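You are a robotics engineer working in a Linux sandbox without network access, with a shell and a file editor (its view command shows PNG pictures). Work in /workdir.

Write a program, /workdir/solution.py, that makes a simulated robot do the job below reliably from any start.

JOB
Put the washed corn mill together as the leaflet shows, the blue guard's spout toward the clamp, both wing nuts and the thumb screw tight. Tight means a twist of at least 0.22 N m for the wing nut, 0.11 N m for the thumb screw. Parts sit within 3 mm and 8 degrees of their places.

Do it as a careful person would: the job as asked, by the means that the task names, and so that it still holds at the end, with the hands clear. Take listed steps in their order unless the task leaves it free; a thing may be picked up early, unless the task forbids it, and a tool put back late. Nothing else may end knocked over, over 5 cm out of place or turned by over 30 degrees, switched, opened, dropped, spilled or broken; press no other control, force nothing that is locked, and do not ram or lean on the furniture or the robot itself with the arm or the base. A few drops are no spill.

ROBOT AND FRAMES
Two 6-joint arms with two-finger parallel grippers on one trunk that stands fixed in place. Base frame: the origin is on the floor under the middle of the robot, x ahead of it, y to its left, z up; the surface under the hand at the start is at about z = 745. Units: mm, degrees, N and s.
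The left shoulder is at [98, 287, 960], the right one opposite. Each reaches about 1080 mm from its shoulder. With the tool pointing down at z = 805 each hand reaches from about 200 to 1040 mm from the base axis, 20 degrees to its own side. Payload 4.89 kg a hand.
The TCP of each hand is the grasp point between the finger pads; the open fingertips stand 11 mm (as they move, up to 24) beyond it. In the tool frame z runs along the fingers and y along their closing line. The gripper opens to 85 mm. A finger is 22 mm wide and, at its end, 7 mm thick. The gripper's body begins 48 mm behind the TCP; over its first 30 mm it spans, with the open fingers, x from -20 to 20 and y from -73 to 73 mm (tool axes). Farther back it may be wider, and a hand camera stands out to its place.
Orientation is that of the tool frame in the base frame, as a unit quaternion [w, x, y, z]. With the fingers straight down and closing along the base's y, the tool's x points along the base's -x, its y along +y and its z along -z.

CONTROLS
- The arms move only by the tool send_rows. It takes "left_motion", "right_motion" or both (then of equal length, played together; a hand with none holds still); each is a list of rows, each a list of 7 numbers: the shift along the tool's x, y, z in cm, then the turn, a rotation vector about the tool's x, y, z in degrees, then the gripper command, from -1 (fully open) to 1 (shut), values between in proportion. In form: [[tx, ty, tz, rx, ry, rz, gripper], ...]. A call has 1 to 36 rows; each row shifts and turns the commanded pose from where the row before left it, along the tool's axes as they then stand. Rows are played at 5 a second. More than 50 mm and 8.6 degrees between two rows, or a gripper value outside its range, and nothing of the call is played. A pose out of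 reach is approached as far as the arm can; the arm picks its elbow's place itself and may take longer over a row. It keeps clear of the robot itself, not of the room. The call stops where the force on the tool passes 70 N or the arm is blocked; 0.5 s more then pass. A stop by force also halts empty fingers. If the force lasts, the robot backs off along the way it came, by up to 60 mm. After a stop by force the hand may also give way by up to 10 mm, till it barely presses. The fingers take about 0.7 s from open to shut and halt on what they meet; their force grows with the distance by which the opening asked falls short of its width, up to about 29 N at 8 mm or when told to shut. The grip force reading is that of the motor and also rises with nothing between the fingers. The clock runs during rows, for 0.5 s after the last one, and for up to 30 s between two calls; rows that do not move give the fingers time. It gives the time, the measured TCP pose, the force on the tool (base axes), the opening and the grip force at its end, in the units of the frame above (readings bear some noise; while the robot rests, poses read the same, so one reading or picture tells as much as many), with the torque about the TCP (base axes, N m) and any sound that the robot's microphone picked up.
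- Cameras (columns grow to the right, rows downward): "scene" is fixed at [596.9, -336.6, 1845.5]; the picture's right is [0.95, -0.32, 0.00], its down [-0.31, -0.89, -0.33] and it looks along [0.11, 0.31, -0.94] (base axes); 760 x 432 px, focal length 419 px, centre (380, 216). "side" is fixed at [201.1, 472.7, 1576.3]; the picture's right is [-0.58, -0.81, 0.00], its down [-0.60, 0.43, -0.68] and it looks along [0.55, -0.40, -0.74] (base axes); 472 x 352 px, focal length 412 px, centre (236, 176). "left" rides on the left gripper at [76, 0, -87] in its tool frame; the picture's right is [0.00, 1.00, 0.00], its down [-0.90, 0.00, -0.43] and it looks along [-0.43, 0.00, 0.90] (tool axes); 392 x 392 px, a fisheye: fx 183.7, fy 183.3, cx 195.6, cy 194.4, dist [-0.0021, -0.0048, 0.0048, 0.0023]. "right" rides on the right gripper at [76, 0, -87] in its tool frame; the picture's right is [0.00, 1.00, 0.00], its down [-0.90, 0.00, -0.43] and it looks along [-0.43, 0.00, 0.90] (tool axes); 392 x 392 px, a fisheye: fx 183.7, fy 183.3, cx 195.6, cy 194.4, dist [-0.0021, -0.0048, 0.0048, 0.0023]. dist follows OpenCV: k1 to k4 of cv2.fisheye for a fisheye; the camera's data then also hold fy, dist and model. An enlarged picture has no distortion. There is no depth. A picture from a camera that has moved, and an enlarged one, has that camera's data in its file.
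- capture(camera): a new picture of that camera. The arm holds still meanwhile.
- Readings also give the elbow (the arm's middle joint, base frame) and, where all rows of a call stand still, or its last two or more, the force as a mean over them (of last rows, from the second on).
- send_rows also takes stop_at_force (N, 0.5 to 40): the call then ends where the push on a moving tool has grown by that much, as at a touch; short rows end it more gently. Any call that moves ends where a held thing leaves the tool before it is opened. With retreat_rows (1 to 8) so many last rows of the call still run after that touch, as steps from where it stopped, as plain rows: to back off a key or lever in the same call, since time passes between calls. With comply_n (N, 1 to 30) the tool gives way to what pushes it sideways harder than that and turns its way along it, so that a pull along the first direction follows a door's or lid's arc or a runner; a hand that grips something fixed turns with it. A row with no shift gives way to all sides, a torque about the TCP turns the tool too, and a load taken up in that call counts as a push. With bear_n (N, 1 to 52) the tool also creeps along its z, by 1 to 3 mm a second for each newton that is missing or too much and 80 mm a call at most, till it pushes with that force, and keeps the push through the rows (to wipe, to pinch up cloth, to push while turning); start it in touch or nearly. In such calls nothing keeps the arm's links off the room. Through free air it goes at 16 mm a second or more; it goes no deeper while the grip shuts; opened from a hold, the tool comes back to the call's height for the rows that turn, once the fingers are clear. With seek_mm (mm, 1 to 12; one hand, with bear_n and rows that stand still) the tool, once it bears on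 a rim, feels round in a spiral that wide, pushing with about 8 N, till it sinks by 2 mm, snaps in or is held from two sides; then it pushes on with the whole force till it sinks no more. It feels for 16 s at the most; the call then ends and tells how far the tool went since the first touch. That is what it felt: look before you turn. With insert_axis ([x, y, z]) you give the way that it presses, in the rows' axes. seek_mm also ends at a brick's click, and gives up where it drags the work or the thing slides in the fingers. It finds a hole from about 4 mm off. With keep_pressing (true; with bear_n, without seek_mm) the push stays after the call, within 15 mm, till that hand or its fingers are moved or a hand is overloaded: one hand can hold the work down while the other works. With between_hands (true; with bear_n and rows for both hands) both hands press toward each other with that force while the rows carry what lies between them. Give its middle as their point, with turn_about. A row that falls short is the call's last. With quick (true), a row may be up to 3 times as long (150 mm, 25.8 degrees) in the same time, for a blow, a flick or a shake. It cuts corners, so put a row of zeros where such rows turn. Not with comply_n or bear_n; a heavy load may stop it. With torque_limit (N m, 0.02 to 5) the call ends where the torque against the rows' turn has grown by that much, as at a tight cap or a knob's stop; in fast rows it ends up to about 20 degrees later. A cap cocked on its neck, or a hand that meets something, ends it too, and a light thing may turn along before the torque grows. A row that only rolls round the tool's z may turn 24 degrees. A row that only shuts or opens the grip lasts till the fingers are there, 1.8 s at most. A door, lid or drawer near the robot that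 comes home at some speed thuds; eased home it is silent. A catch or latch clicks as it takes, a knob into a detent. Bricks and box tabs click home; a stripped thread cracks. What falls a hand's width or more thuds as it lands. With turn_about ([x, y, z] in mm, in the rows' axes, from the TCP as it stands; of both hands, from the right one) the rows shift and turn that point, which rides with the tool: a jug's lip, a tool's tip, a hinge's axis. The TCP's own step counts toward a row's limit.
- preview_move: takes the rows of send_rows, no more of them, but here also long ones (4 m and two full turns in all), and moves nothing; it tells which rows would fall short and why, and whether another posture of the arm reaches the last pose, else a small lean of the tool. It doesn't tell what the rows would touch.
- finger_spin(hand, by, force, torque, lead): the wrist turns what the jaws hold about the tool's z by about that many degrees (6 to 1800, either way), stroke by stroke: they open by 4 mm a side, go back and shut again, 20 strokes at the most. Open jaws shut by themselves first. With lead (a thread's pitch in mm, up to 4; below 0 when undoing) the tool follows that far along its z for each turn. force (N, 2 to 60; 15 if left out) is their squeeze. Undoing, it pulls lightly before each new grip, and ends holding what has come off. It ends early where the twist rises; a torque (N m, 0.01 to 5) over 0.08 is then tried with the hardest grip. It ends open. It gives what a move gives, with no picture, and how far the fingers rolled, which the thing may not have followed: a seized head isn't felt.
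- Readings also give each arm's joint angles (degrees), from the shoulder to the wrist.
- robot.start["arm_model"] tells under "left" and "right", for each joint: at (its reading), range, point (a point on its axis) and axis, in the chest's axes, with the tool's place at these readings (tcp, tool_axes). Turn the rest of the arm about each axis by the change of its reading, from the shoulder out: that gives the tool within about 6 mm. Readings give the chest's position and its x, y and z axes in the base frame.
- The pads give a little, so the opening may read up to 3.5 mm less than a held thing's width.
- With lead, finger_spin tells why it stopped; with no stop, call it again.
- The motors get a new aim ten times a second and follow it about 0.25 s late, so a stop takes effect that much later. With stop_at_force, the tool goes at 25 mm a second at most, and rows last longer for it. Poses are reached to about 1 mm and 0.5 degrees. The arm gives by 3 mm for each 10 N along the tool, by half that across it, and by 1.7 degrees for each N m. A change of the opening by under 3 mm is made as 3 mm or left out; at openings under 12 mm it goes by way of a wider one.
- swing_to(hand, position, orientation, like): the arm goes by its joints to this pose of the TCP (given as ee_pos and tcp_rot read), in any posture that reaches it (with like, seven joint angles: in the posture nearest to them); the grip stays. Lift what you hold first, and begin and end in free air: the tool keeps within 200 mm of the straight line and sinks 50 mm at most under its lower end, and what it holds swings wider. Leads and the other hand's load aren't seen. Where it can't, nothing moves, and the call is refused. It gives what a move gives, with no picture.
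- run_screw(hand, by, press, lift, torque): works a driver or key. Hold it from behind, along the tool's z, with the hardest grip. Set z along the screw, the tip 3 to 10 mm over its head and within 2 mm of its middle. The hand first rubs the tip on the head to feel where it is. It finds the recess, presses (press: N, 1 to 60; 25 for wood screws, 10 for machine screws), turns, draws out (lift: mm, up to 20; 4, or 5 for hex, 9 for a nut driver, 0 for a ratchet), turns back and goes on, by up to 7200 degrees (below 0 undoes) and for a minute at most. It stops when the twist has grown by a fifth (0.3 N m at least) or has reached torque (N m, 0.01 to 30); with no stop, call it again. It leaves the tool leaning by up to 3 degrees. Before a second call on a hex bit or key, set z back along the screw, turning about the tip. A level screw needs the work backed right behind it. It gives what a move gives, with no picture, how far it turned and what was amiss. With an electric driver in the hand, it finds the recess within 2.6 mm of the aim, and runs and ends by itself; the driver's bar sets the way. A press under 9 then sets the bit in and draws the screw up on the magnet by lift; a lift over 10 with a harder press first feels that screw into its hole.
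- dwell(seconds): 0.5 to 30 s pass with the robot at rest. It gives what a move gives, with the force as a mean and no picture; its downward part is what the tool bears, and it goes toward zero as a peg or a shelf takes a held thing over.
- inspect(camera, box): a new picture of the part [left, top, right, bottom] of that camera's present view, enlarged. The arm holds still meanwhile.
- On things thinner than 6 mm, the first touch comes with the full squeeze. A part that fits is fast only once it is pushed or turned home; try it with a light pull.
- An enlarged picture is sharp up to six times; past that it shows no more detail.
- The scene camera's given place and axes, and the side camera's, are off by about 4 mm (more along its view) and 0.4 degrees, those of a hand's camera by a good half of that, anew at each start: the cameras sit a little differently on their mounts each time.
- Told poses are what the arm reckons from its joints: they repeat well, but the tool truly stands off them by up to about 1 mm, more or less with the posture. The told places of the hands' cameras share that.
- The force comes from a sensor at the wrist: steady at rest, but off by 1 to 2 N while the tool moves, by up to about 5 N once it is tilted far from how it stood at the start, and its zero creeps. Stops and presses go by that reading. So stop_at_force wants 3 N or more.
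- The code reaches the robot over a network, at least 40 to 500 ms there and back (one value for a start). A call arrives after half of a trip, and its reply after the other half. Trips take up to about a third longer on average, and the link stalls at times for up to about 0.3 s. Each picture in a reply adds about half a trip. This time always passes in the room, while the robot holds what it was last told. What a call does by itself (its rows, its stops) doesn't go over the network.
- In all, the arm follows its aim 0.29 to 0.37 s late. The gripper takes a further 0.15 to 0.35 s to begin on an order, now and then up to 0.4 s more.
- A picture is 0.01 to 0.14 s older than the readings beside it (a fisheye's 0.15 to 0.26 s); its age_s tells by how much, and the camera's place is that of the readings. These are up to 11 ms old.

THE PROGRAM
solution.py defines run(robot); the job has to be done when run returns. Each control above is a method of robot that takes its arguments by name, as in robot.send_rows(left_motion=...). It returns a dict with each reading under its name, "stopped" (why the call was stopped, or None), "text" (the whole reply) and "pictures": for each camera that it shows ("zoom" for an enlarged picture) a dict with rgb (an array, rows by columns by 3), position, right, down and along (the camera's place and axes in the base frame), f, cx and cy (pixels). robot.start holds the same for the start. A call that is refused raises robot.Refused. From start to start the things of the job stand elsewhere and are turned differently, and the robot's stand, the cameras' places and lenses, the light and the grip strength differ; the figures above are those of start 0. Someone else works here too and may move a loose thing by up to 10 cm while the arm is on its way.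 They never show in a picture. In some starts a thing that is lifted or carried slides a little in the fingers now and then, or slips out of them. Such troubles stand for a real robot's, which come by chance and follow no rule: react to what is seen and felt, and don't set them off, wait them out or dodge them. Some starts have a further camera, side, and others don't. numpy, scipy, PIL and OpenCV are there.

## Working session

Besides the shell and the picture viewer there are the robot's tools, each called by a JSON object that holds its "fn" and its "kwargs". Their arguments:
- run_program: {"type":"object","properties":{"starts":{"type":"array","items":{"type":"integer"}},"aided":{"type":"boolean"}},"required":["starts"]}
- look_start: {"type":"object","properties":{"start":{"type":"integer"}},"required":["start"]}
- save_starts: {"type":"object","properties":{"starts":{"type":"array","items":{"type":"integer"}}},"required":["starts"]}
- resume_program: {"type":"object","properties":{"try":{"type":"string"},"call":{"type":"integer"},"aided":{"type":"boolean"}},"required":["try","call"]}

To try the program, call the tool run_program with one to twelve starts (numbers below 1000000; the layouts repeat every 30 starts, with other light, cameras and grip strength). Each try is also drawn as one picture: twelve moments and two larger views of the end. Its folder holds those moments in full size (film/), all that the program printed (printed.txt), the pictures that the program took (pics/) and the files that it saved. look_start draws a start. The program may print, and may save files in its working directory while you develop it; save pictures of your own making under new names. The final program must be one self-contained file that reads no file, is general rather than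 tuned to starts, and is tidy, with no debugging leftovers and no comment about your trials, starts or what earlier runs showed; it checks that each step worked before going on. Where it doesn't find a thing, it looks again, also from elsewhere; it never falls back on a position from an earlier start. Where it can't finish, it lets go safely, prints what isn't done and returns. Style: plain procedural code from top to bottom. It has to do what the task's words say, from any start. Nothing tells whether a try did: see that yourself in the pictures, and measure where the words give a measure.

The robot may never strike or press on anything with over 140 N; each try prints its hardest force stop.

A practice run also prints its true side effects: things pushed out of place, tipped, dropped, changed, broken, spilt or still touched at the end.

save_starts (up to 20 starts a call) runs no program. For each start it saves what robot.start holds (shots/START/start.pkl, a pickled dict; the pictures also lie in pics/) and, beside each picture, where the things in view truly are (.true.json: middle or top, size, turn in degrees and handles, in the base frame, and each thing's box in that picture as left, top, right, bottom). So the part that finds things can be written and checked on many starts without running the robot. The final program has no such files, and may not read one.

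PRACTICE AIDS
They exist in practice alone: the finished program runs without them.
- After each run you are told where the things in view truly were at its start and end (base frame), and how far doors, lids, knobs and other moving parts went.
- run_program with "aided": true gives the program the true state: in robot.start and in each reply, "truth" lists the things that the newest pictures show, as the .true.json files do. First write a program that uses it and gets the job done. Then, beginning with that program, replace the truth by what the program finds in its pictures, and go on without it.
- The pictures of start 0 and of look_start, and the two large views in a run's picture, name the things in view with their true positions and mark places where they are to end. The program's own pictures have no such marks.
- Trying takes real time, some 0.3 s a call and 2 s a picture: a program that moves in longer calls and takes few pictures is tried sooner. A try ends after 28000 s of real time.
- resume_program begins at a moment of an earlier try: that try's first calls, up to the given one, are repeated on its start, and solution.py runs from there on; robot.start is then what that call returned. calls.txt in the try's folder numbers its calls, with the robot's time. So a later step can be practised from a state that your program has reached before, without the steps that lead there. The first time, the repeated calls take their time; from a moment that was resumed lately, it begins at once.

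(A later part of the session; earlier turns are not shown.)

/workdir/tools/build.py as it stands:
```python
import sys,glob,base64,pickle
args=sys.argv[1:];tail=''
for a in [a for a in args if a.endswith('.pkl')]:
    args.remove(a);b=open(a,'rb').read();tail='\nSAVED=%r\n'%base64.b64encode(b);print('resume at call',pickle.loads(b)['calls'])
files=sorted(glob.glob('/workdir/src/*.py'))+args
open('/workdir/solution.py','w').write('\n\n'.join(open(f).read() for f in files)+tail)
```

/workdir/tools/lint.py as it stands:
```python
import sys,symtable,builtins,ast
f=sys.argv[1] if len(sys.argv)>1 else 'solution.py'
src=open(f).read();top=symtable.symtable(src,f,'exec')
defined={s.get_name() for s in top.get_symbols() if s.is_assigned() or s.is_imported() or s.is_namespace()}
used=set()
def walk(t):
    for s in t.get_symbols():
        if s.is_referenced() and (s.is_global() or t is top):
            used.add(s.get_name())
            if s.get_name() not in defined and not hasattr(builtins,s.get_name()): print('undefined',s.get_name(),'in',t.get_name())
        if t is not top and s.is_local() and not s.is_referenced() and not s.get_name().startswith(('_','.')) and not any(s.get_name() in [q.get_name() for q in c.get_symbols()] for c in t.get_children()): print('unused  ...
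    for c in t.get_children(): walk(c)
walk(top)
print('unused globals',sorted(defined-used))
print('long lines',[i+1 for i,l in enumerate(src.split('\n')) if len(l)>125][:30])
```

{"fn": "run_program", "kwargs": {"starts": [20,21,22,23,24]}}

```text
start 20: the program ran to its end; ended at 1515 s after 804 calls; force stops 0; side effects: none; picture: runs/046_start20/film.png
truly, at the start (base frame, mm): mill body middle [872.0, -72.0, 826.0], turned -91.0 degrees; auger middle [999.0, -97.0, 769.0], turned -135.0 degrees; ring burr middle [835.0, 350.0, 758.0], turned -90.0 degrees; hub burr middle [835.0, 260.0, 763.0], turned -90.0 degrees; meal guard middle [863.0, 166.0, 765.0], turned 106.0 degrees; thrust ring middle [929.0, -298.0, 757.0], turned 124.0 degrees; mill spring middle [812.0, -374.0, 761.0], turned 16.0 degrees; thrust cup middle [739.0, -74.0, 760.0], turned -58.0 degrees; mill yoke middle [1021.0, 307.0, 777.0], turned -16.0 degrees; spacer sleeve middle [721.0, 365.0, 769.0], turned 96.0 degrees; fibre washer middle [755.0, 230.0, 766.0], turned -90.0 degrees; spacer sleeve middle [835.0, 417.0, 753.0], turned 179.0 degrees; fibre washer middle [755.0, 170.0, 766.0], turned -90.0 degrees; mill hopper middle [780.0, -279.0, 796.0], turned 90.0 degrees; wing nut middle [913.0, 335.0, 764.0], turned -90.0 degrees; wing nut middle [913.0, 250.0, 764.0], turned -90.0 degrees
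truly, at the end (base frame, mm): mill body middle [801.0, 34.0, 826.0], turned 150.0 degrees; auger middle [759.0, 58.0, 824.0], turned 105.0 degrees; ring burr middle [759.0, 58.0, 843.0], turned -89.0 degrees; hub burr middle [759.0, 58.0, 857.0], turned -75.0 degrees; meal guard middle [768.0, 53.0, 850.0], turned 151.0 degrees; thrust ring middle [759.0, 58.0, 870.0], turned 149.0 degrees; mill spring middle [757.0, 58.0, 880.0], turned 74.0 degrees; thrust cup middle [759.0, 58.0, 893.0], turned -46.0 degrees; mill yoke middle [760.0, 57.0, 894.0], turned -30.0 degrees; spacer sleeve middle [721.0, -10.0, 854.0], turned 71.0 degrees; fibre washer middle [797.0, 125.0, 881.0], turned -103.0 degrees; spacer sleeve middle [798.0, 125.0, 854.0], turned 103.0 degrees; fibre washer middle [721.0, -10.0, 881.0], turned -103.0 degrees; mill hopper middle [689.0, 98.0, 807.0], turned 46.0 degrees; wing nut middle [798.0, 125.0, 893.0], turned 146.0 degrees; wing nut middle [721.0, -10.0, 893.0], turned -53.0 degrees
Fitted: auger
Fitted: ring burr
Fitted: hub burr
Fitted: guard
Fitted: thrust ring
Fitted: spring
Fitted: cup
Fitted: sleeve
Fitted: sleeve
Fitted: yoke
Fitted: washer
Fitted: washer
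Fitted: wing nut
Fitted: wing nut
Fitted: thumb screw
Fitted: hopper

start 21: the program ran to its end; ended at 1689 s after 825 calls; force stops 0; side effects: none; picture: runs/046_start21/film.png
truly, at the start (base frame, mm): mill body middle [733.0, -138.0, 826.0], turned -93.0 degrees; auger middle [963.0, -435.0, 769.0], turned 1.0 degrees; ring burr middle [792.0, 264.0, 758.0], turned 0.0 degrees; hub burr middle [656.0, 220.0, 761.0], turned -79.0 degrees; meal guard middle [795.0, 65.0, 765.0], turned 180.0 degrees; thrust ring middle [905.0, -463.0, 757.0], turned -90.0 degrees; mill spring middle [916.0, -548.0, 761.0], turned -80.0 degrees; thrust cup middle [891.0, -307.0, 760.0], turned 174.0 degrees; mill yoke middle [930.0, 170.0, 779.0], turned 0.0 degrees; spacer sleeve middle [918.0, 300.0, 760.0], turned -114.0 degrees; fibre washer middle [705.0, 130.0, 766.0], turned -90.0 degrees; spacer sleeve middle [889.0, 175.0, 769.0], turned 48.0 degrees; fibre washer middle [705.0, 70.0, 766.0], turned -90.0 degrees; mill hopper middle [730.0, -379.0, 796.0], turned 90.0 degrees; wing nut middle [864.0, 317.0, 752.0], turned 1.0 degrees; wing nut middle [1002.0, 133.0, 755.0], turned -56.0 degrees
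truly, at the end (base frame, mm): mill body middle [753.0, -145.0, 826.0], turned 150.0 degrees; auger middle [712.0, -121.0, 824.0], turned 92.0 degrees; ring burr middle [712.0, -122.0, 843.0], turned -29.0 degrees; hub burr middle [712.0, -121.0, 857.0], turned -88.0 degrees; meal guard middle [722.0, -127.0, 850.0], turned 150.0 degrees; thrust ring middle [712.0, -121.0, 870.0], turned -9.0 degrees; mill spring middle [712.0, -121.0, 880.0], turned -9.0 degrees; thrust cup middle [712.0, -122.0, 893.0], turned -125.0 degrees; mill yoke middle [712.0, -122.0, 894.0], turned -30.0 degrees; spacer sleeve middle [673.0, -190.0, 854.0], turned -143.0 degrees; fibre washer middle [750.0, -53.0, 881.0], turned -110.0 degrees; spacer sleeve middle [750.0, -54.0, 854.0], turned 40.0 degrees; fibre washer middle [674.0, -190.0, 881.0], turned -107.0 degrees; mill hopper middle [641.0, -81.0, 807.0], turned -10.0 degrees; wing nut middle [673.0, -189.0, 893.0], turned -66.0 degrees; wing nut middle [750.0, -54.0, 893.0], turned -140.0 degrees
Fitted: auger
Fitted: ring burr
Fitted: hub burr
Fitted: guard
Fitted: thrust ring
Fitted: spring
Fitted: cup
Fitted: sleeve
Fitted: sleeve
Fitted: yoke
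Fitted: washer
Fitted: washer
Fitted: wing nut
Fitted: wing nut
Fitted: thumb screw
Fitted: hopper

start 22: the program ran to its end; ended at 1857 s after 816 calls; force stops 0; side effects: none; picture: runs/046_start22/film.png
truly, at the start (base frame, mm): mill body middle [791.0, -91.0, 826.0], turned 55.0 degrees; auger middle [787.0, -266.0, 769.0], turned 170.0 degrees; ring burr middle [782.0, 298.0, 758.0], turned -89.0 degrees; hub burr middle [783.0, 208.0, 763.0], turned -89.0 degrees; meal guard middle [795.0, 113.0, 765.0], turned -179.0 degrees; thrust ring middle [765.0, -440.0, 757.0], turned -17.0 degrees; mill spring middle [790.0, -486.0, 761.0], turned -48.0 degrees; thrust cup middle [930.0, -337.0, 760.0], turned -133.0 degrees; mill yoke middle [951.0, 298.0, 779.0], turned 2.0 degrees; spacer sleeve middle [859.0, 268.0, 769.0], turned 136.0 degrees; fibre washer middle [704.0, 177.0, 766.0], turned -89.0 degrees; spacer sleeve middle [689.0, 331.0, 769.0], turned -13.0 degrees; fibre washer middle [704.0, 117.0, 766.0], turned -89.0 degrees; mill hopper middle [735.0, -332.0, 796.0], turned 91.0 degrees; wing nut middle [857.0, 333.0, 764.0], turned -59.0 degrees; wing nut middle [926.0, 95.0, 764.0], turned 9.0 degrees
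truly, at the end (base frame, mm): mill body middle [794.0, -66.0, 826.0], turned 134.0 degrees; auger middle [760.0, -32.0, 824.0], turned 175.0 degrees; ring burr middle [761.0, -32.0, 843.0], turned -106.0 degrees; hub burr middle [760.0, -33.0, 857.0], turned -94.0 degrees; meal guard middle [768.0, -40.0, 850.0], turned 134.0 degrees; thrust ring middle [761.0, -32.0, 870.0], turned 36.0 degrees; mill spring middle [760.0, -32.0, 880.0], turned -8.0 degrees; thrust cup middle [760.0, -32.0, 893.0], turned -39.0 degrees; mill yoke middle [761.0, -33.0, 894.0], turned -46.0 degrees; spacer sleeve middle [817.0, 23.0, 854.0], turned 120.0 degrees; fibre washer middle [705.0, -86.0, 881.0], turned -108.0 degrees; spacer sleeve middle [705.0, -87.0, 854.0], turned -32.0 degrees; fibre washer middle [817.0, 23.0, 881.0], turned -96.0 degrees; mill hopper middle [705.0, 27.0, 807.0], turned 27.0 degrees; wing nut middle [705.0, -86.0, 893.0], turned -52.0 degrees; wing nut middle [817.0, 22.0, 893.0], turned -39.0 degrees
Fitted: auger
Fitted: ring burr
Fitted: hub burr
Fitted: guard
Fitted: thrust ring
Fitted: spring
Fitted: cup
Fitted: sleeve
Fitted: sleeve
Fitted: yoke
Fitted: washer
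Fitted: washer
Fitted: wing nut
Fitted: wing nut
Fitted: thumb screw
Fitted: hopper

start 23: the program ran to its end; ended at 1723 s after 855 calls; force stops 0; side effects: none; picture: runs/046_start23/film.png
truly, at the start (base frame, mm): mill body middle [846.0, -26.0, 826.0], turned -49.0 degrees; auger middle [1058.0, -249.0, 760.0], turned 100.0 degrees; ring burr middle [847.0, 357.0, 758.0], turned -91.0 degrees; hub burr middle [845.0, 267.0, 763.0], turned -91.0 degrees; meal guard middle [888.0, 175.0, 765.0], turned -177.0 degrees; thrust ring middle [984.0, -398.0, 757.0], turned -71.0 degrees; mill spring middle [751.0, -346.0, 761.0], turned -68.0 degrees; thrust cup middle [895.0, -217.0, 760.0], turned 3.0 degrees; mill yoke middle [1025.0, 263.0, 777.0], turned 41.0 degrees; spacer sleeve middle [741.0, 385.0, 769.0], turned -54.0 degrees; fibre washer middle [764.0, 239.0, 766.0], turned -91.0 degrees; spacer sleeve middle [749.0, 323.0, 769.0], turned 168.0 degrees; fibre washer middle [763.0, 179.0, 766.0], turned -91.0 degrees; mill hopper middle [779.0, -271.0, 796.0], turned 89.0 degrees; wing nut middle [916.0, 392.0, 764.0], turned 32.0 degrees; wing nut middle [977.0, 140.0, 764.0], turned 152.0 degrees
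truly, at the end (base frame, mm): mill body middle [827.0, -27.0, 826.0], turned 163.0 degrees; auger middle [781.0, -14.0, 824.0], turned 14.0 degrees; ring burr middle [781.0, -13.0, 843.0], turned -137.0 degrees; hub burr middle [781.0, -13.0, 857.0], turned -78.0 degrees; meal guard middle [790.0, -16.0, 850.0], turned 161.0 degrees; thrust ring middle [781.0, -14.0, 870.0], turned -44.0 degrees; mill spring middle [781.0, -14.0, 880.0], turned -125.0 degrees; thrust cup middle [781.0, -14.0, 893.0], turned 18.0 degrees; mill yoke middle [782.0, -14.0, 894.0], turned -17.0 degrees; spacer sleeve middle [759.0, -87.0, 854.0], turned -91.0 degrees; fibre washer middle [758.0, -88.0, 881.0], turned -150.0 degrees; spacer sleeve middle [804.0, 61.0, 854.0], turned -173.0 degrees; fibre washer middle [803.0, 62.0, 881.0], turned -90.0 degrees; mill hopper middle [704.0, 10.0, 807.0], turned -89.0 degrees; wing nut middle [804.0, 62.0, 893.0], turned -40.0 degrees; wing nut middle [759.0, -88.0, 893.0], turned 128.0 degrees
Fitted: auger
Fitted: ring burr
Fitted: hub burr
Fitted: guard
Fitted: thrust ring
Fitted: spring
Fitted: cup
Fitted: sleeve
Fitted: sleeve
Fitted: yoke
Fitted: washer
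Fitted: washer
Fitted: wing nut
Fitted: wing nut
Fitted: thumb screw
Fitted: hopper

start 24: the program ran to its end; ended at 1894 s after 861 calls; force stops 0; side effects: none; picture: runs/046_start24/film.png
truly, at the start (base frame, mm): mill body middle [776.0, -167.0, 826.0], turned 23.0 degrees; auger middle [1049.0, -167.0, 759.0], turned -177.0 degrees; ring burr middle [835.0, 250.0, 758.0], turned -90.0 degrees; hub burr middle [835.0, 160.0, 763.0], turned -90.0 degrees; meal guard middle [845.0, 65.0, 765.0], turned 180.0 degrees; thrust ring middle [802.0, -498.0, 757.0], turned 83.0 degrees; mill spring middle [852.0, -503.0, 761.0], turned -175.0 degrees; thrust cup middle [876.0, -321.0, 760.0], turned -78.0 degrees; mill yoke middle [1007.0, 243.0, 779.0], turned 168.0 degrees; spacer sleeve middle [939.0, 269.0, 769.0], turned -83.0 degrees; fibre washer middle [755.0, 130.0, 766.0], turned -90.0 degrees; spacer sleeve middle [906.0, 260.0, 769.0], turned 88.0 degrees; fibre washer middle [755.0, 70.0, 766.0], turned -90.0 degrees; mill hopper middle [780.0, -379.0, 796.0], turned 90.0 degrees; wing nut middle [732.0, 318.0, 752.0], turned 180.0 degrees; wing nut middle [923.0, 96.0, 764.0], turned 6.0 degrees
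truly, at the end (base frame, mm): mill body middle [781.0, -114.0, 826.0], turned 136.0 degrees; auger middle [747.0, -81.0, 824.0], turned -92.0 degrees; ring burr middle [746.0, -81.0, 843.0], turned -107.0 degrees; hub burr middle [747.0, -81.0, 857.0], turned -97.0 degrees; meal guard middle [753.0, -88.0, 850.0], turned 135.0 degrees; thrust ring middle [748.0, -81.0, 870.0], turned -130.0 degrees; mill spring middle [745.0, -81.0, 880.0], turned -137.0 degrees; thrust cup middle [746.0, -81.0, 893.0], turned -60.0 degrees; mill yoke middle [747.0, -81.0, 894.0], turned 135.0 degrees; spacer sleeve middle [692.0, -136.0, 854.0], turned -103.0 degrees; fibre washer middle [801.0, -26.0, 881.0], turned -106.0 degrees; spacer sleeve middle [801.0, -25.0, 854.0], turned 93.0 degrees; fibre washer middle [691.0, -136.0, 881.0], turned -113.0 degrees; mill hopper middle [689.0, -24.0, 807.0], turned 14.0 degrees; wing nut middle [692.0, -136.0, 893.0], turned 112.0 degrees; wing nut middle [801.0, -25.0, 893.0], turned -35.0 degrees
Fitted: auger
Fitted: ring burr
Fitted: hub burr
Fitted: guard
Fitted: thrust ring
Fitted: spring
Fitted: cup
Fitted: sleeve
Fitted: sleeve
Fitted: yoke
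Fitted: washer
Fitted: washer
Fitted: wing nut
Fitted: wing nut
Fitted: thumb screw
Fitted: hopper
```

{"fn": "run_program", "kwargs": {"starts": [25,26,27,28,29]}}

```text
start 25: the program ran to its end; ended at 1457 s after 815 calls; force stops 0; side effects: none; picture: runs/047_start25/film.png
truly, at the start (base frame, mm): mill body middle [776.0, -164.0, 826.0], turned 9.0 degrees; auger middle [942.0, -249.0, 769.0], turned -167.0 degrees; ring burr middle [681.0, 207.0, 758.0], turned -163.0 degrees; hub burr middle [776.0, 174.0, 763.0], turned -90.0 degrees; meal guard middle [787.0, 79.0, 765.0], turned -180.0 degrees; thrust ring middle [766.0, -532.0, 757.0], turned -177.0 degrees; mill spring middle [804.0, -476.0, 761.0], turned -146.0 degrees; thrust cup middle [693.0, -450.0, 760.0], turned 30.0 degrees; mill yoke middle [936.0, 278.0, 779.0], turned 10.0 degrees; spacer sleeve middle [796.0, 292.0, 769.0], turned -38.0 degrees; fibre washer middle [696.0, 144.0, 766.0], turned -90.0 degrees; spacer sleeve middle [855.0, 292.0, 769.0], turned 90.0 degrees; fibre washer middle [696.0, 84.0, 766.0], turned -90.0 degrees; mill hopper middle [725.0, -365.0, 796.0], turned 90.0 degrees; wing nut middle [811.0, 239.0, 764.0], turned -88.0 degrees; wing nut middle [1032.0, 117.0, 755.0], turned 141.0 degrees
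truly, at the end (base frame, mm): mill body middle [751.0, -129.0, 826.0], turned 121.0 degrees; auger middle [726.0, -87.0, 824.0], turned 167.0 degrees; ring burr middle [726.0, -88.0, 843.0], turned -179.0 degrees; hub burr middle [726.0, -87.0, 857.0], turned -98.0 degrees; meal guard middle [732.0, -96.0, 850.0], turned 121.0 degrees; thrust ring middle [726.0, -87.0, 870.0], turned -134.0 degrees; mill spring middle [727.0, -86.0, 880.0], turned -125.0 degrees; thrust cup middle [727.0, -87.0, 893.0], turned -19.0 degrees; mill yoke middle [726.0, -88.0, 894.0], turned -58.0 degrees; spacer sleeve middle [659.0, -129.0, 854.0], turned -57.0 degrees; fibre washer middle [659.0, -128.0, 881.0], turned -111.0 degrees; spacer sleeve middle [793.0, -47.0, 854.0], turned 65.0 degrees; fibre washer middle [793.0, -48.0, 881.0], turned -107.0 degrees; mill hopper middle [684.0, -19.0, 807.0], turned -135.0 degrees; wing nut middle [660.0, -128.0, 893.0], turned -68.0 degrees; wing nut middle [793.0, -47.0, 893.0], turned 52.0 degrees
Fitted: auger
Fitted: ring burr
Fitted: hub burr
Fitted: guard
Fitted: thrust ring
Fitted: spring
Fitted: cup
Fitted: sleeve
Fitted: sleeve
Fitted: yoke
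Fitted: washer
Fitted: washer
Fitted: wing nut
Fitted: wing nut
Fitted: thumb screw
Fitted: hopper

start 26: the program ran to its end; ended at 1504 s after 843 calls; force stops 0; side effects: none; picture: runs/047_start26/film.png
truly, at the start (base frame, mm): mill body middle [857.0, -143.0, 826.0], turned -179.0 degrees; auger middle [749.0, -329.0, 769.0], turned -98.0 degrees; ring burr middle [798.0, 239.0, 758.0], turned 37.0 degrees; hub burr middle [785.0, 110.0, 763.0], turned -90.0 degrees; meal guard middle [848.0, 13.0, 765.0], turned 33.0 degrees; thrust ring middle [765.0, -562.0, 757.0], turned -110.0 degrees; mill spring middle [890.0, -514.0, 761.0], turned -112.0 degrees; thrust cup middle [971.0, -430.0, 757.0], turned -72.0 degrees; mill yoke middle [948.0, 205.0, 779.0], turned -22.0 degrees; spacer sleeve middle [670.0, 186.0, 769.0], turned 176.0 degrees; fibre washer middle [705.0, 80.0, 766.0], turned -90.0 degrees; spacer sleeve middle [721.0, 147.0, 769.0], turned -60.0 degrees; fibre washer middle [705.0, 20.0, 766.0], turned -90.0 degrees; mill hopper middle [730.0, -429.0, 796.0], turned 90.0 degrees; wing nut middle [704.0, 222.0, 765.0], turned -98.0 degrees; wing nut middle [954.0, 0.0, 764.0], turned 2.0 degrees
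truly, at the end (base frame, mm): mill body middle [752.0, -136.0, 826.0], turned 150.0 degrees; auger middle [710.0, -112.0, 824.0], turned -43.0 degrees; ring burr middle [711.0, -112.0, 843.0], turned 31.0 degrees; hub burr middle [710.0, -112.0, 857.0], turned -130.0 degrees; meal guard middle [719.0, -117.0, 850.0], turned 150.0 degrees; thrust ring middle [711.0, -112.0, 870.0], turned -81.0 degrees; mill spring middle [709.0, -113.0, 880.0], turned -116.0 degrees; thrust cup middle [710.0, -112.0, 893.0], turned -132.0 degrees; mill yoke middle [711.0, -112.0, 894.0], turned -30.0 degrees; spacer sleeve middle [672.0, -180.0, 854.0], turned 143.0 degrees; fibre washer middle [749.0, -45.0, 881.0], turned -88.0 degrees; spacer sleeve middle [749.0, -44.0, 854.0], turned -54.0 degrees; fibre washer middle [672.0, -180.0, 881.0], turned -85.0 degrees; mill hopper middle [641.0, -72.0, 807.0], turned -91.0 degrees; wing nut middle [672.0, -180.0, 893.0], turned 127.0 degrees; wing nut middle [750.0, -44.0, 893.0], turned -36.0 degrees
Fitted: auger
Fitted: ring burr
Fitted: hub burr
Fitted: guard
Fitted: thrust ring
Fitted: spring
Fitted: cup
Fitted: sleeve
Fitted: sleeve
Fitted: yoke
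Fitted: washer
Fitted: washer
Fitted: wing nut
Fitted: wing nut
Fitted: thumb screw
Fitted: hopper

start 27: the program ran to its end; ended at 1578 s after 811 calls; force stops 0; side effects: none; picture: runs/047_start27/film.png
truly, at the start (base frame, mm): mill body middle [761.0, -65.0, 826.0], turned 176.0 degrees; auger middle [950.0, -181.0, 769.0], turned 130.0 degrees; ring burr middle [730.0, 379.0, 758.0], turned -4.0 degrees; hub burr middle [863.0, 398.0, 762.0], turned 91.0 degrees; meal guard middle [834.0, 191.0, 765.0], turned -117.0 degrees; thrust ring middle [731.0, -419.0, 757.0], turned 100.0 degrees; mill spring middle [792.0, -394.0, 761.0], turned 100.0 degrees; thrust cup middle [824.0, -206.0, 760.0], turned 34.0 degrees; mill yoke middle [954.0, 272.0, 779.0], turned -8.0 degrees; spacer sleeve middle [931.0, 412.0, 753.0], turned -3.0 degrees; fibre washer middle [705.0, 230.0, 766.0], turned -90.0 degrees; spacer sleeve middle [780.0, 384.0, 769.0], turned -15.0 degrees; fibre washer middle [705.0, 170.0, 766.0], turned -90.0 degrees; mill hopper middle [730.0, -279.0, 796.0], turned 90.0 degrees; wing nut middle [763.0, 287.0, 764.0], turned 84.0 degrees; wing nut middle [958.0, 51.0, 764.0], turned 25.0 degrees
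truly, at the end (base frame, mm): mill body middle [761.0, -66.0, 826.0], turned 174.0 degrees; auger middle [714.0, -62.0, 824.0], turned 70.0 degrees; ring burr middle [713.0, -62.0, 843.0], turned -66.0 degrees; hub burr middle [714.0, -62.0, 857.0], turned 68.0 degrees; meal guard middle [724.0, -62.0, 850.0], turned 175.0 degrees; thrust ring middle [713.0, -62.0, 870.0], turned 124.0 degrees; mill spring middle [714.0, -62.0, 880.0], turned 130.0 degrees; thrust cup middle [714.0, -62.0, 893.0], turned 40.0 degrees; mill yoke middle [713.0, -61.0, 894.0], turned -6.0 degrees; spacer sleeve middle [721.0, 16.0, 854.0], turned -7.0 degrees; fibre washer middle [722.0, 17.0, 881.0], turned -117.0 degrees; spacer sleeve middle [705.0, -139.0, 854.0], turned -54.0 degrees; fibre washer middle [707.0, -139.0, 881.0], turned -107.0 degrees; mill hopper middle [633.0, -53.0, 807.0], turned 2.0 degrees; wing nut middle [706.0, -139.0, 893.0], turned -44.0 degrees; wing nut middle [721.0, 16.0, 893.0], turned -57.0 degrees
Fitted: auger
Fitted: ring burr
Fitted: hub burr
Fitted: guard
Fitted: thrust ring
Fitted: spring
Fitted: cup
Fitted: sleeve
Fitted: sleeve
Fitted: yoke
Fitted: washer
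Fitted: washer
Fitted: wing nut
Fitted: wing nut
Fitted: thumb screw
Fitted: hopper

start 28: the program ran to its end; ended at 2436 s after 963 calls; force stops 0; side effects: none; picture: runs/047_start28/film.png
truly, at the start (base frame, mm): mill body middle [836.0, 42.0, 826.0], turned -169.0 degrees; auger middle [847.0, -105.0, 769.0], turned -102.0 degrees; ring burr middle [785.0, 400.0, 758.0], turned -90.0 degrees; hub burr middle [785.0, 310.0, 763.0], turned -90.0 degrees; meal guard middle [795.0, 215.0, 765.0], turned 180.0 degrees; thrust ring middle [885.0, -365.0, 757.0], turned -111.0 degrees; mill spring middle [945.0, -257.0, 761.0], turned -16.0 degrees; thrust cup middle [847.0, -174.0, 760.0], turned -1.0 degrees; mill yoke middle [930.0, 320.0, 779.0], turned 0.0 degrees; spacer sleeve middle [693.0, 437.0, 769.0], turned 76.0 degrees; fibre washer middle [705.0, 280.0, 766.0], turned -90.0 degrees; spacer sleeve middle [730.0, 418.0, 769.0], turned 122.0 degrees; fibre washer middle [705.0, 220.0, 766.0], turned -90.0 degrees; mill hopper middle [730.0, -229.0, 796.0], turned 90.0 degrees; wing nut middle [844.0, 382.0, 764.0], turned -111.0 degrees; wing nut middle [871.0, 272.0, 764.0], turned -22.0 degrees
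truly, at the end (base frame, mm): mill body middle [907.0, 43.0, 826.0], turned 163.0 degrees; auger middle [860.0, 57.0, 824.0], turned -29.0 degrees; ring burr middle [861.0, 57.0, 843.0], turned -137.0 degrees; hub burr middle [860.0, 56.0, 857.0], turned -119.0 degrees; meal guard middle [870.0, 53.0, 850.0], turned 165.0 degrees; thrust ring middle [861.0, 56.0, 870.0], turned -112.0 degrees; mill spring middle [861.0, 56.0, 880.0], turned -22.0 degrees; thrust cup middle [861.0, 57.0, 893.0], turned -26.0 degrees; mill yoke middle [860.0, 58.0, 894.0], turned -17.0 degrees; spacer sleeve middle [884.0, 132.0, 854.0], turned 41.0 degrees; fibre washer middle [839.0, -17.0, 881.0], turned -154.0 degrees; spacer sleeve middle [837.0, -17.0, 854.0], turned 75.0 degrees; fibre washer middle [884.0, 131.0, 881.0], turned -123.0 degrees; mill hopper middle [783.0, 81.0, 807.0], turned 60.0 degrees; wing nut middle [838.0, -17.0, 893.0], turned 110.0 degrees; wing nut middle [884.0, 132.0, 893.0], turned -68.0 degrees
Fitted: auger
Fitted: ring burr
Fitted: hub burr
Fitted: guard
Fitted: thrust ring
Fitted: spring
Fitted: cup
Fitted: sleeve
Fitted: sleeve
Fitted: yoke
Fitted: washer
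Fitted: washer
Fitted: wing nut
Fitted: wing nut
Fitted: thumb screw
Stopped: no hold was found on the hopper. Not done: hopper

start 29: the program ran to its end; ended at 1553 s after 857 calls; force stops 0; side effects: none; picture: runs/047_start29/film.png
truly, at the start (base frame, mm): mill body middle [783.0, 24.0, 826.0], turned 82.0 degrees; auger middle [944.0, -153.0, 768.0], turned 2.0 degrees; ring burr middle [807.0, 430.0, 758.0], turned 8.0 degrees; hub burr middle [778.0, 300.0, 763.0], turned 83.0 degrees; meal guard middle [805.0, 218.0, 765.0], turned 8.0 degrees; thrust ring middle [855.0, -389.0, 757.0], turned -32.0 degrees; mill spring middle [705.0, -343.0, 761.0], turned -105.0 degrees; thrust cup middle [863.0, -185.0, 760.0], turned -124.0 degrees; mill yoke middle [953.0, 367.0, 779.0], turned -32.0 degrees; spacer sleeve middle [689.0, 391.0, 769.0], turned -128.0 degrees; fibre washer middle [705.0, 280.0, 766.0], turned -90.0 degrees; spacer sleeve middle [715.0, 356.0, 769.0], turned -7.0 degrees; fibre washer middle [705.0, 220.0, 766.0], turned -90.0 degrees; mill hopper middle [730.0, -229.0, 796.0], turned 90.0 degrees; wing nut middle [863.0, 363.0, 764.0], turned 112.0 degrees; wing nut middle [907.0, 202.0, 764.0], turned -89.0 degrees
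truly, at the end (base frame, mm): mill body middle [752.0, 5.0, 826.0], turned 120.0 degrees; auger middle [728.0, 47.0, 824.0], turned 164.0 degrees; ring burr middle [728.0, 47.0, 843.0], turned 0.0 degrees; hub burr middle [729.0, 48.0, 857.0], turned 74.0 degrees; meal guard middle [733.0, 38.0, 850.0], turned 120.0 degrees; thrust ring middle [729.0, 48.0, 870.0], turned 75.0 degrees; mill spring middle [727.0, 46.0, 880.0], turned -77.0 degrees; thrust cup middle [729.0, 47.0, 893.0], turned -101.0 degrees; mill yoke middle [727.0, 46.0, 894.0], turned -60.0 degrees; spacer sleeve middle [660.0, 7.0, 854.0], turned -166.0 degrees; fibre washer middle [661.0, 8.0, 881.0], turned -113.0 degrees; spacer sleeve middle [796.0, 86.0, 854.0], turned -80.0 degrees; fibre washer middle [795.0, 86.0, 881.0], turned -99.0 degrees; mill hopper middle [687.0, 117.0, 807.0], turned -68.0 degrees; wing nut middle [661.0, 8.0, 893.0], turned 128.0 degrees; wing nut middle [795.0, 86.0, 893.0], turned -35.0 degrees
Fitted: auger
Fitted: ring burr
Fitted: hub burr
Fitted: guard
Fitted: thrust ring
Fitted: spring
Fitted: cup
Fitted: sleeve
Fitted: sleeve
Fitted: yoke
Fitted: washer
Fitted: washer
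Fitted: wing nut
Fitted: wing nut
Fitted: thumb screw
Fitted: hopper
```

View /workdir/runs/047_start28/film.png

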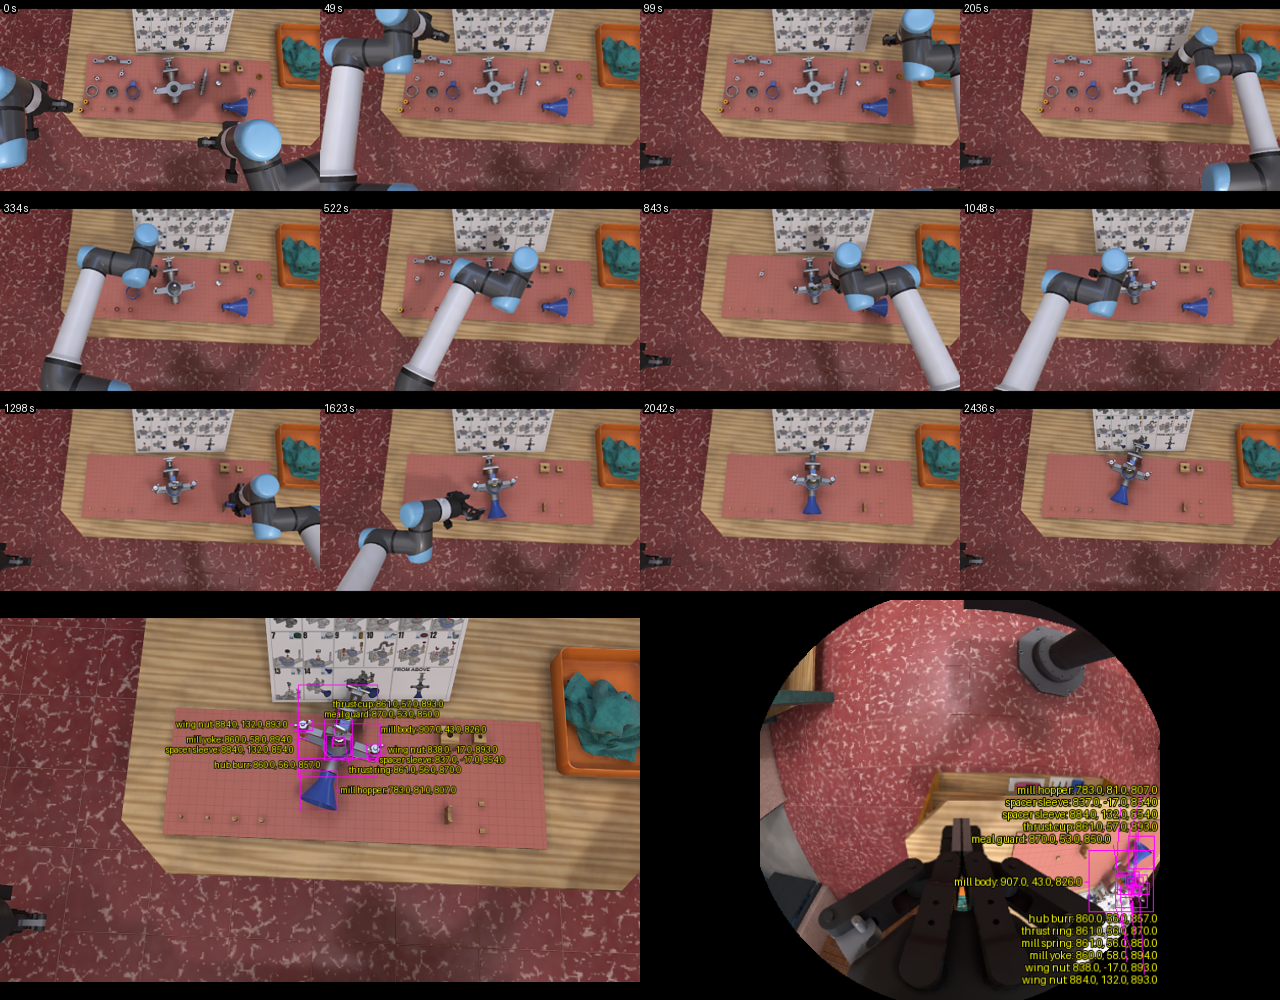

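```bash
cd /workdir; cat runs/047_start28/printed.txt | tail -3; awk '{print $1,$2,$4}' runs/047_start28/calls.txt | awk '$3=="inspect"{printf "%s:%s ",$1,$2}' | tr ' ' '\n' | tail -90 | tr '\n' ' '
```

```text
Fitted: wing nut
Fitted: thumb screw
Stopped: no hold was found on the hopper. Not done: hopper
440:708.5 442:709.8 444:714.7 446:716.4 454:726.8 456:729.5 460:745.0 527:885.8 529:887.5 532:899.6 534:901.9 537:907.2 541:911.5 543:912.8 545:915.6 547:917.5 556:928.6 558:930.9 561:937.7 627:1074.4 629:1077.7 632:1089.0 634:1091.9 637:1095.3 641:1099.2 643:1100.5 645:1106.3 646:1107.4 654:1120.2 656:1122.7 660:1137.1 716:1265.3 718:1268.5 721:1282.0 723:1285.5 726:1291.4 730:1296.0 732:1297.6 734:1301.8 736:1304.0 751:1331.0 753:1333.5 756:1365.4 758:1368.5 767:1433.8 769:1436.2 778:1495.4 780:1498.5 790:1569.3 792:1571.4 801:1623.3 803:1626.1 812:1684.2 814:1687.9 816:1690.3 818:1692.4 820:1695.1 822:1698.1 830:1755.7 832:1758.8 834:1761.0 836:1763.0 838:1766.3 840:1770.0 849:1824.3 851:1828.0 853:1830.3 855:1832.4 857:1835.4 859:1837.5 868:1902.3 870:1904.3 879:1970.7 881:1973.7 883:1975.7 885:1977.8 887:1981.1 889:1985.0 898:2045.5 900:2048.4 909:2122.6 911:2125.5 920:2203.6 922:2206.7 930:2269.7 932:2272.7 942:2330.7 944:2333.6 954:2388.4 956:2392.3 
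```

```bash
cd /workdir; cat > tools/callpics.py <<'EOF'
import sys,re,glob,cv2,numpy as np
run='/workdir/runs/'+sys.argv[1]
calls=[l.split() for l in open(run+'/calls.txt') if re.match(r'\d+ ',l)]
nums=sorted(int(f.split('/')[-1].split('_')[0]) for f in glob.glob(run+'/pics/*_zoom.png'))
m=dict(zip([int(c[0]) for c in calls if c[3]=='inspect'],nums))
ims=[]
for a in sys.argv[2:]:
    im=cv2.resize(cv2.imread(run+'/pics/%03d_zoom.png'%m[int(a)]),(320,320));cv2.putText(im,a,(3,312),0,.5,(0,255,255),1);ims.append(im)
while len(ims)%4: ims.append(ims[0]*0)
cv2.imwrite('/workdir/tmp/a.png',np.vstack([np.hstack(ims[k:k+4]) for k in range(0,len(ims),4)]))
EOF
./py tools/callpics.py 047_start28 732 734 736 751 753 756 758 767; sed -n '730,770p' runs/047_start28/calls.txt | awk '{printf "%s:%s:%s ",$1,$2,substr($4,1,1)}'
```

```text
730:1296.0:i 731:1297.5:s 732:1297.6:i 733:1301.7:s 734:1301.8:i 735:1304.0:s 736:1304.0:i 737:1305.3:s 738:1306.2:s 739:1310.7:s 740:1312.1:s 741:1313.6:s 742:1314.7:s 743:1316.0:s 744:1317.4:s 745:1320.8:s 746:1324.7:s 747:1326.8:s 748:1328.0:s 749:1329.4:s 750:1331.0:s 751:1331.0:i 752:1333.4:s 753:1333.5:i 754:1361.3:s 755:1365.3:s 756:1365.4:i 757:1368.4:s 758:1368.5:i 759:1401.7:s 760:1406.1:s 761:1408.6:s 762:1410.7:s 763:1412.0:s 764:1413.1:s 765:1428.6:s 766:1433.7:s 767:1433.8:i 768:1436.2:s 769:1436.2:i 770:1462.6:s 
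```

View /workdir/tmp/a.png

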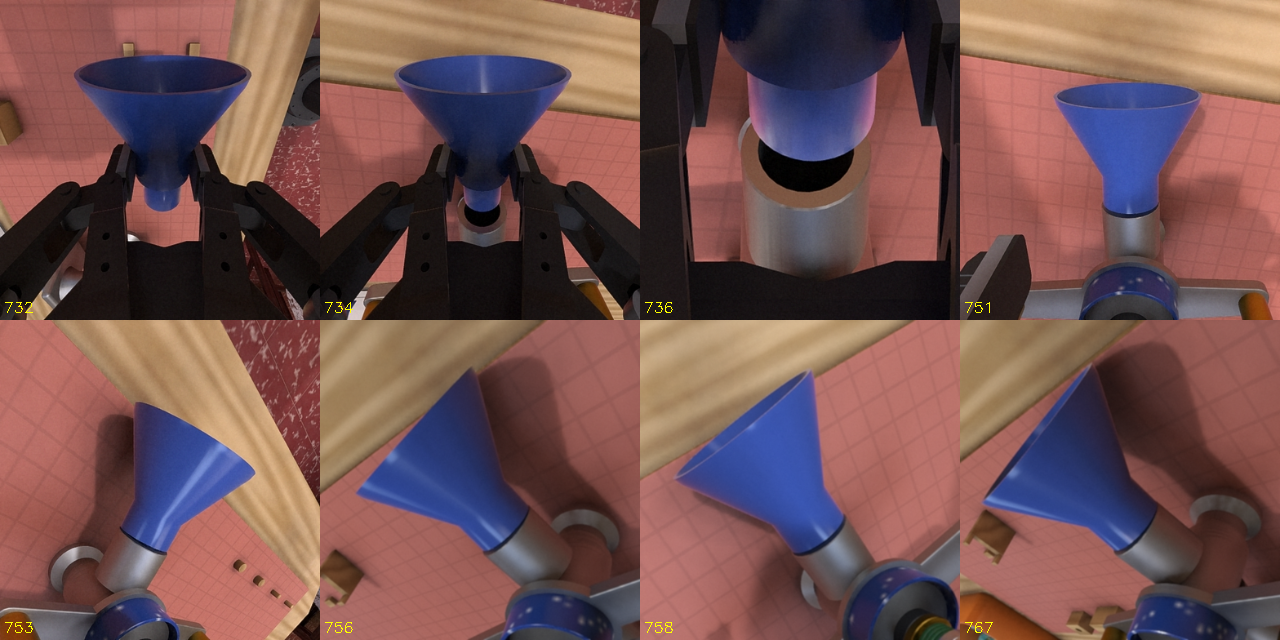

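```bash
cd /workdir; ./py tools/build.py tools/x_aid.py tools/x_run.py; ./py tools/lint.py | grep -v "unused local" | cut -c1-100
```

```text
undefined SAVED in restore
unused globals ['begin_aided', 'get', 'run', 'txt']
long lines [1060, 2061, 2064, 2066, 2068, 2072, 2078, 2081, 2083, 2089, 2091, 2097, 2105, 2118, 2136
```

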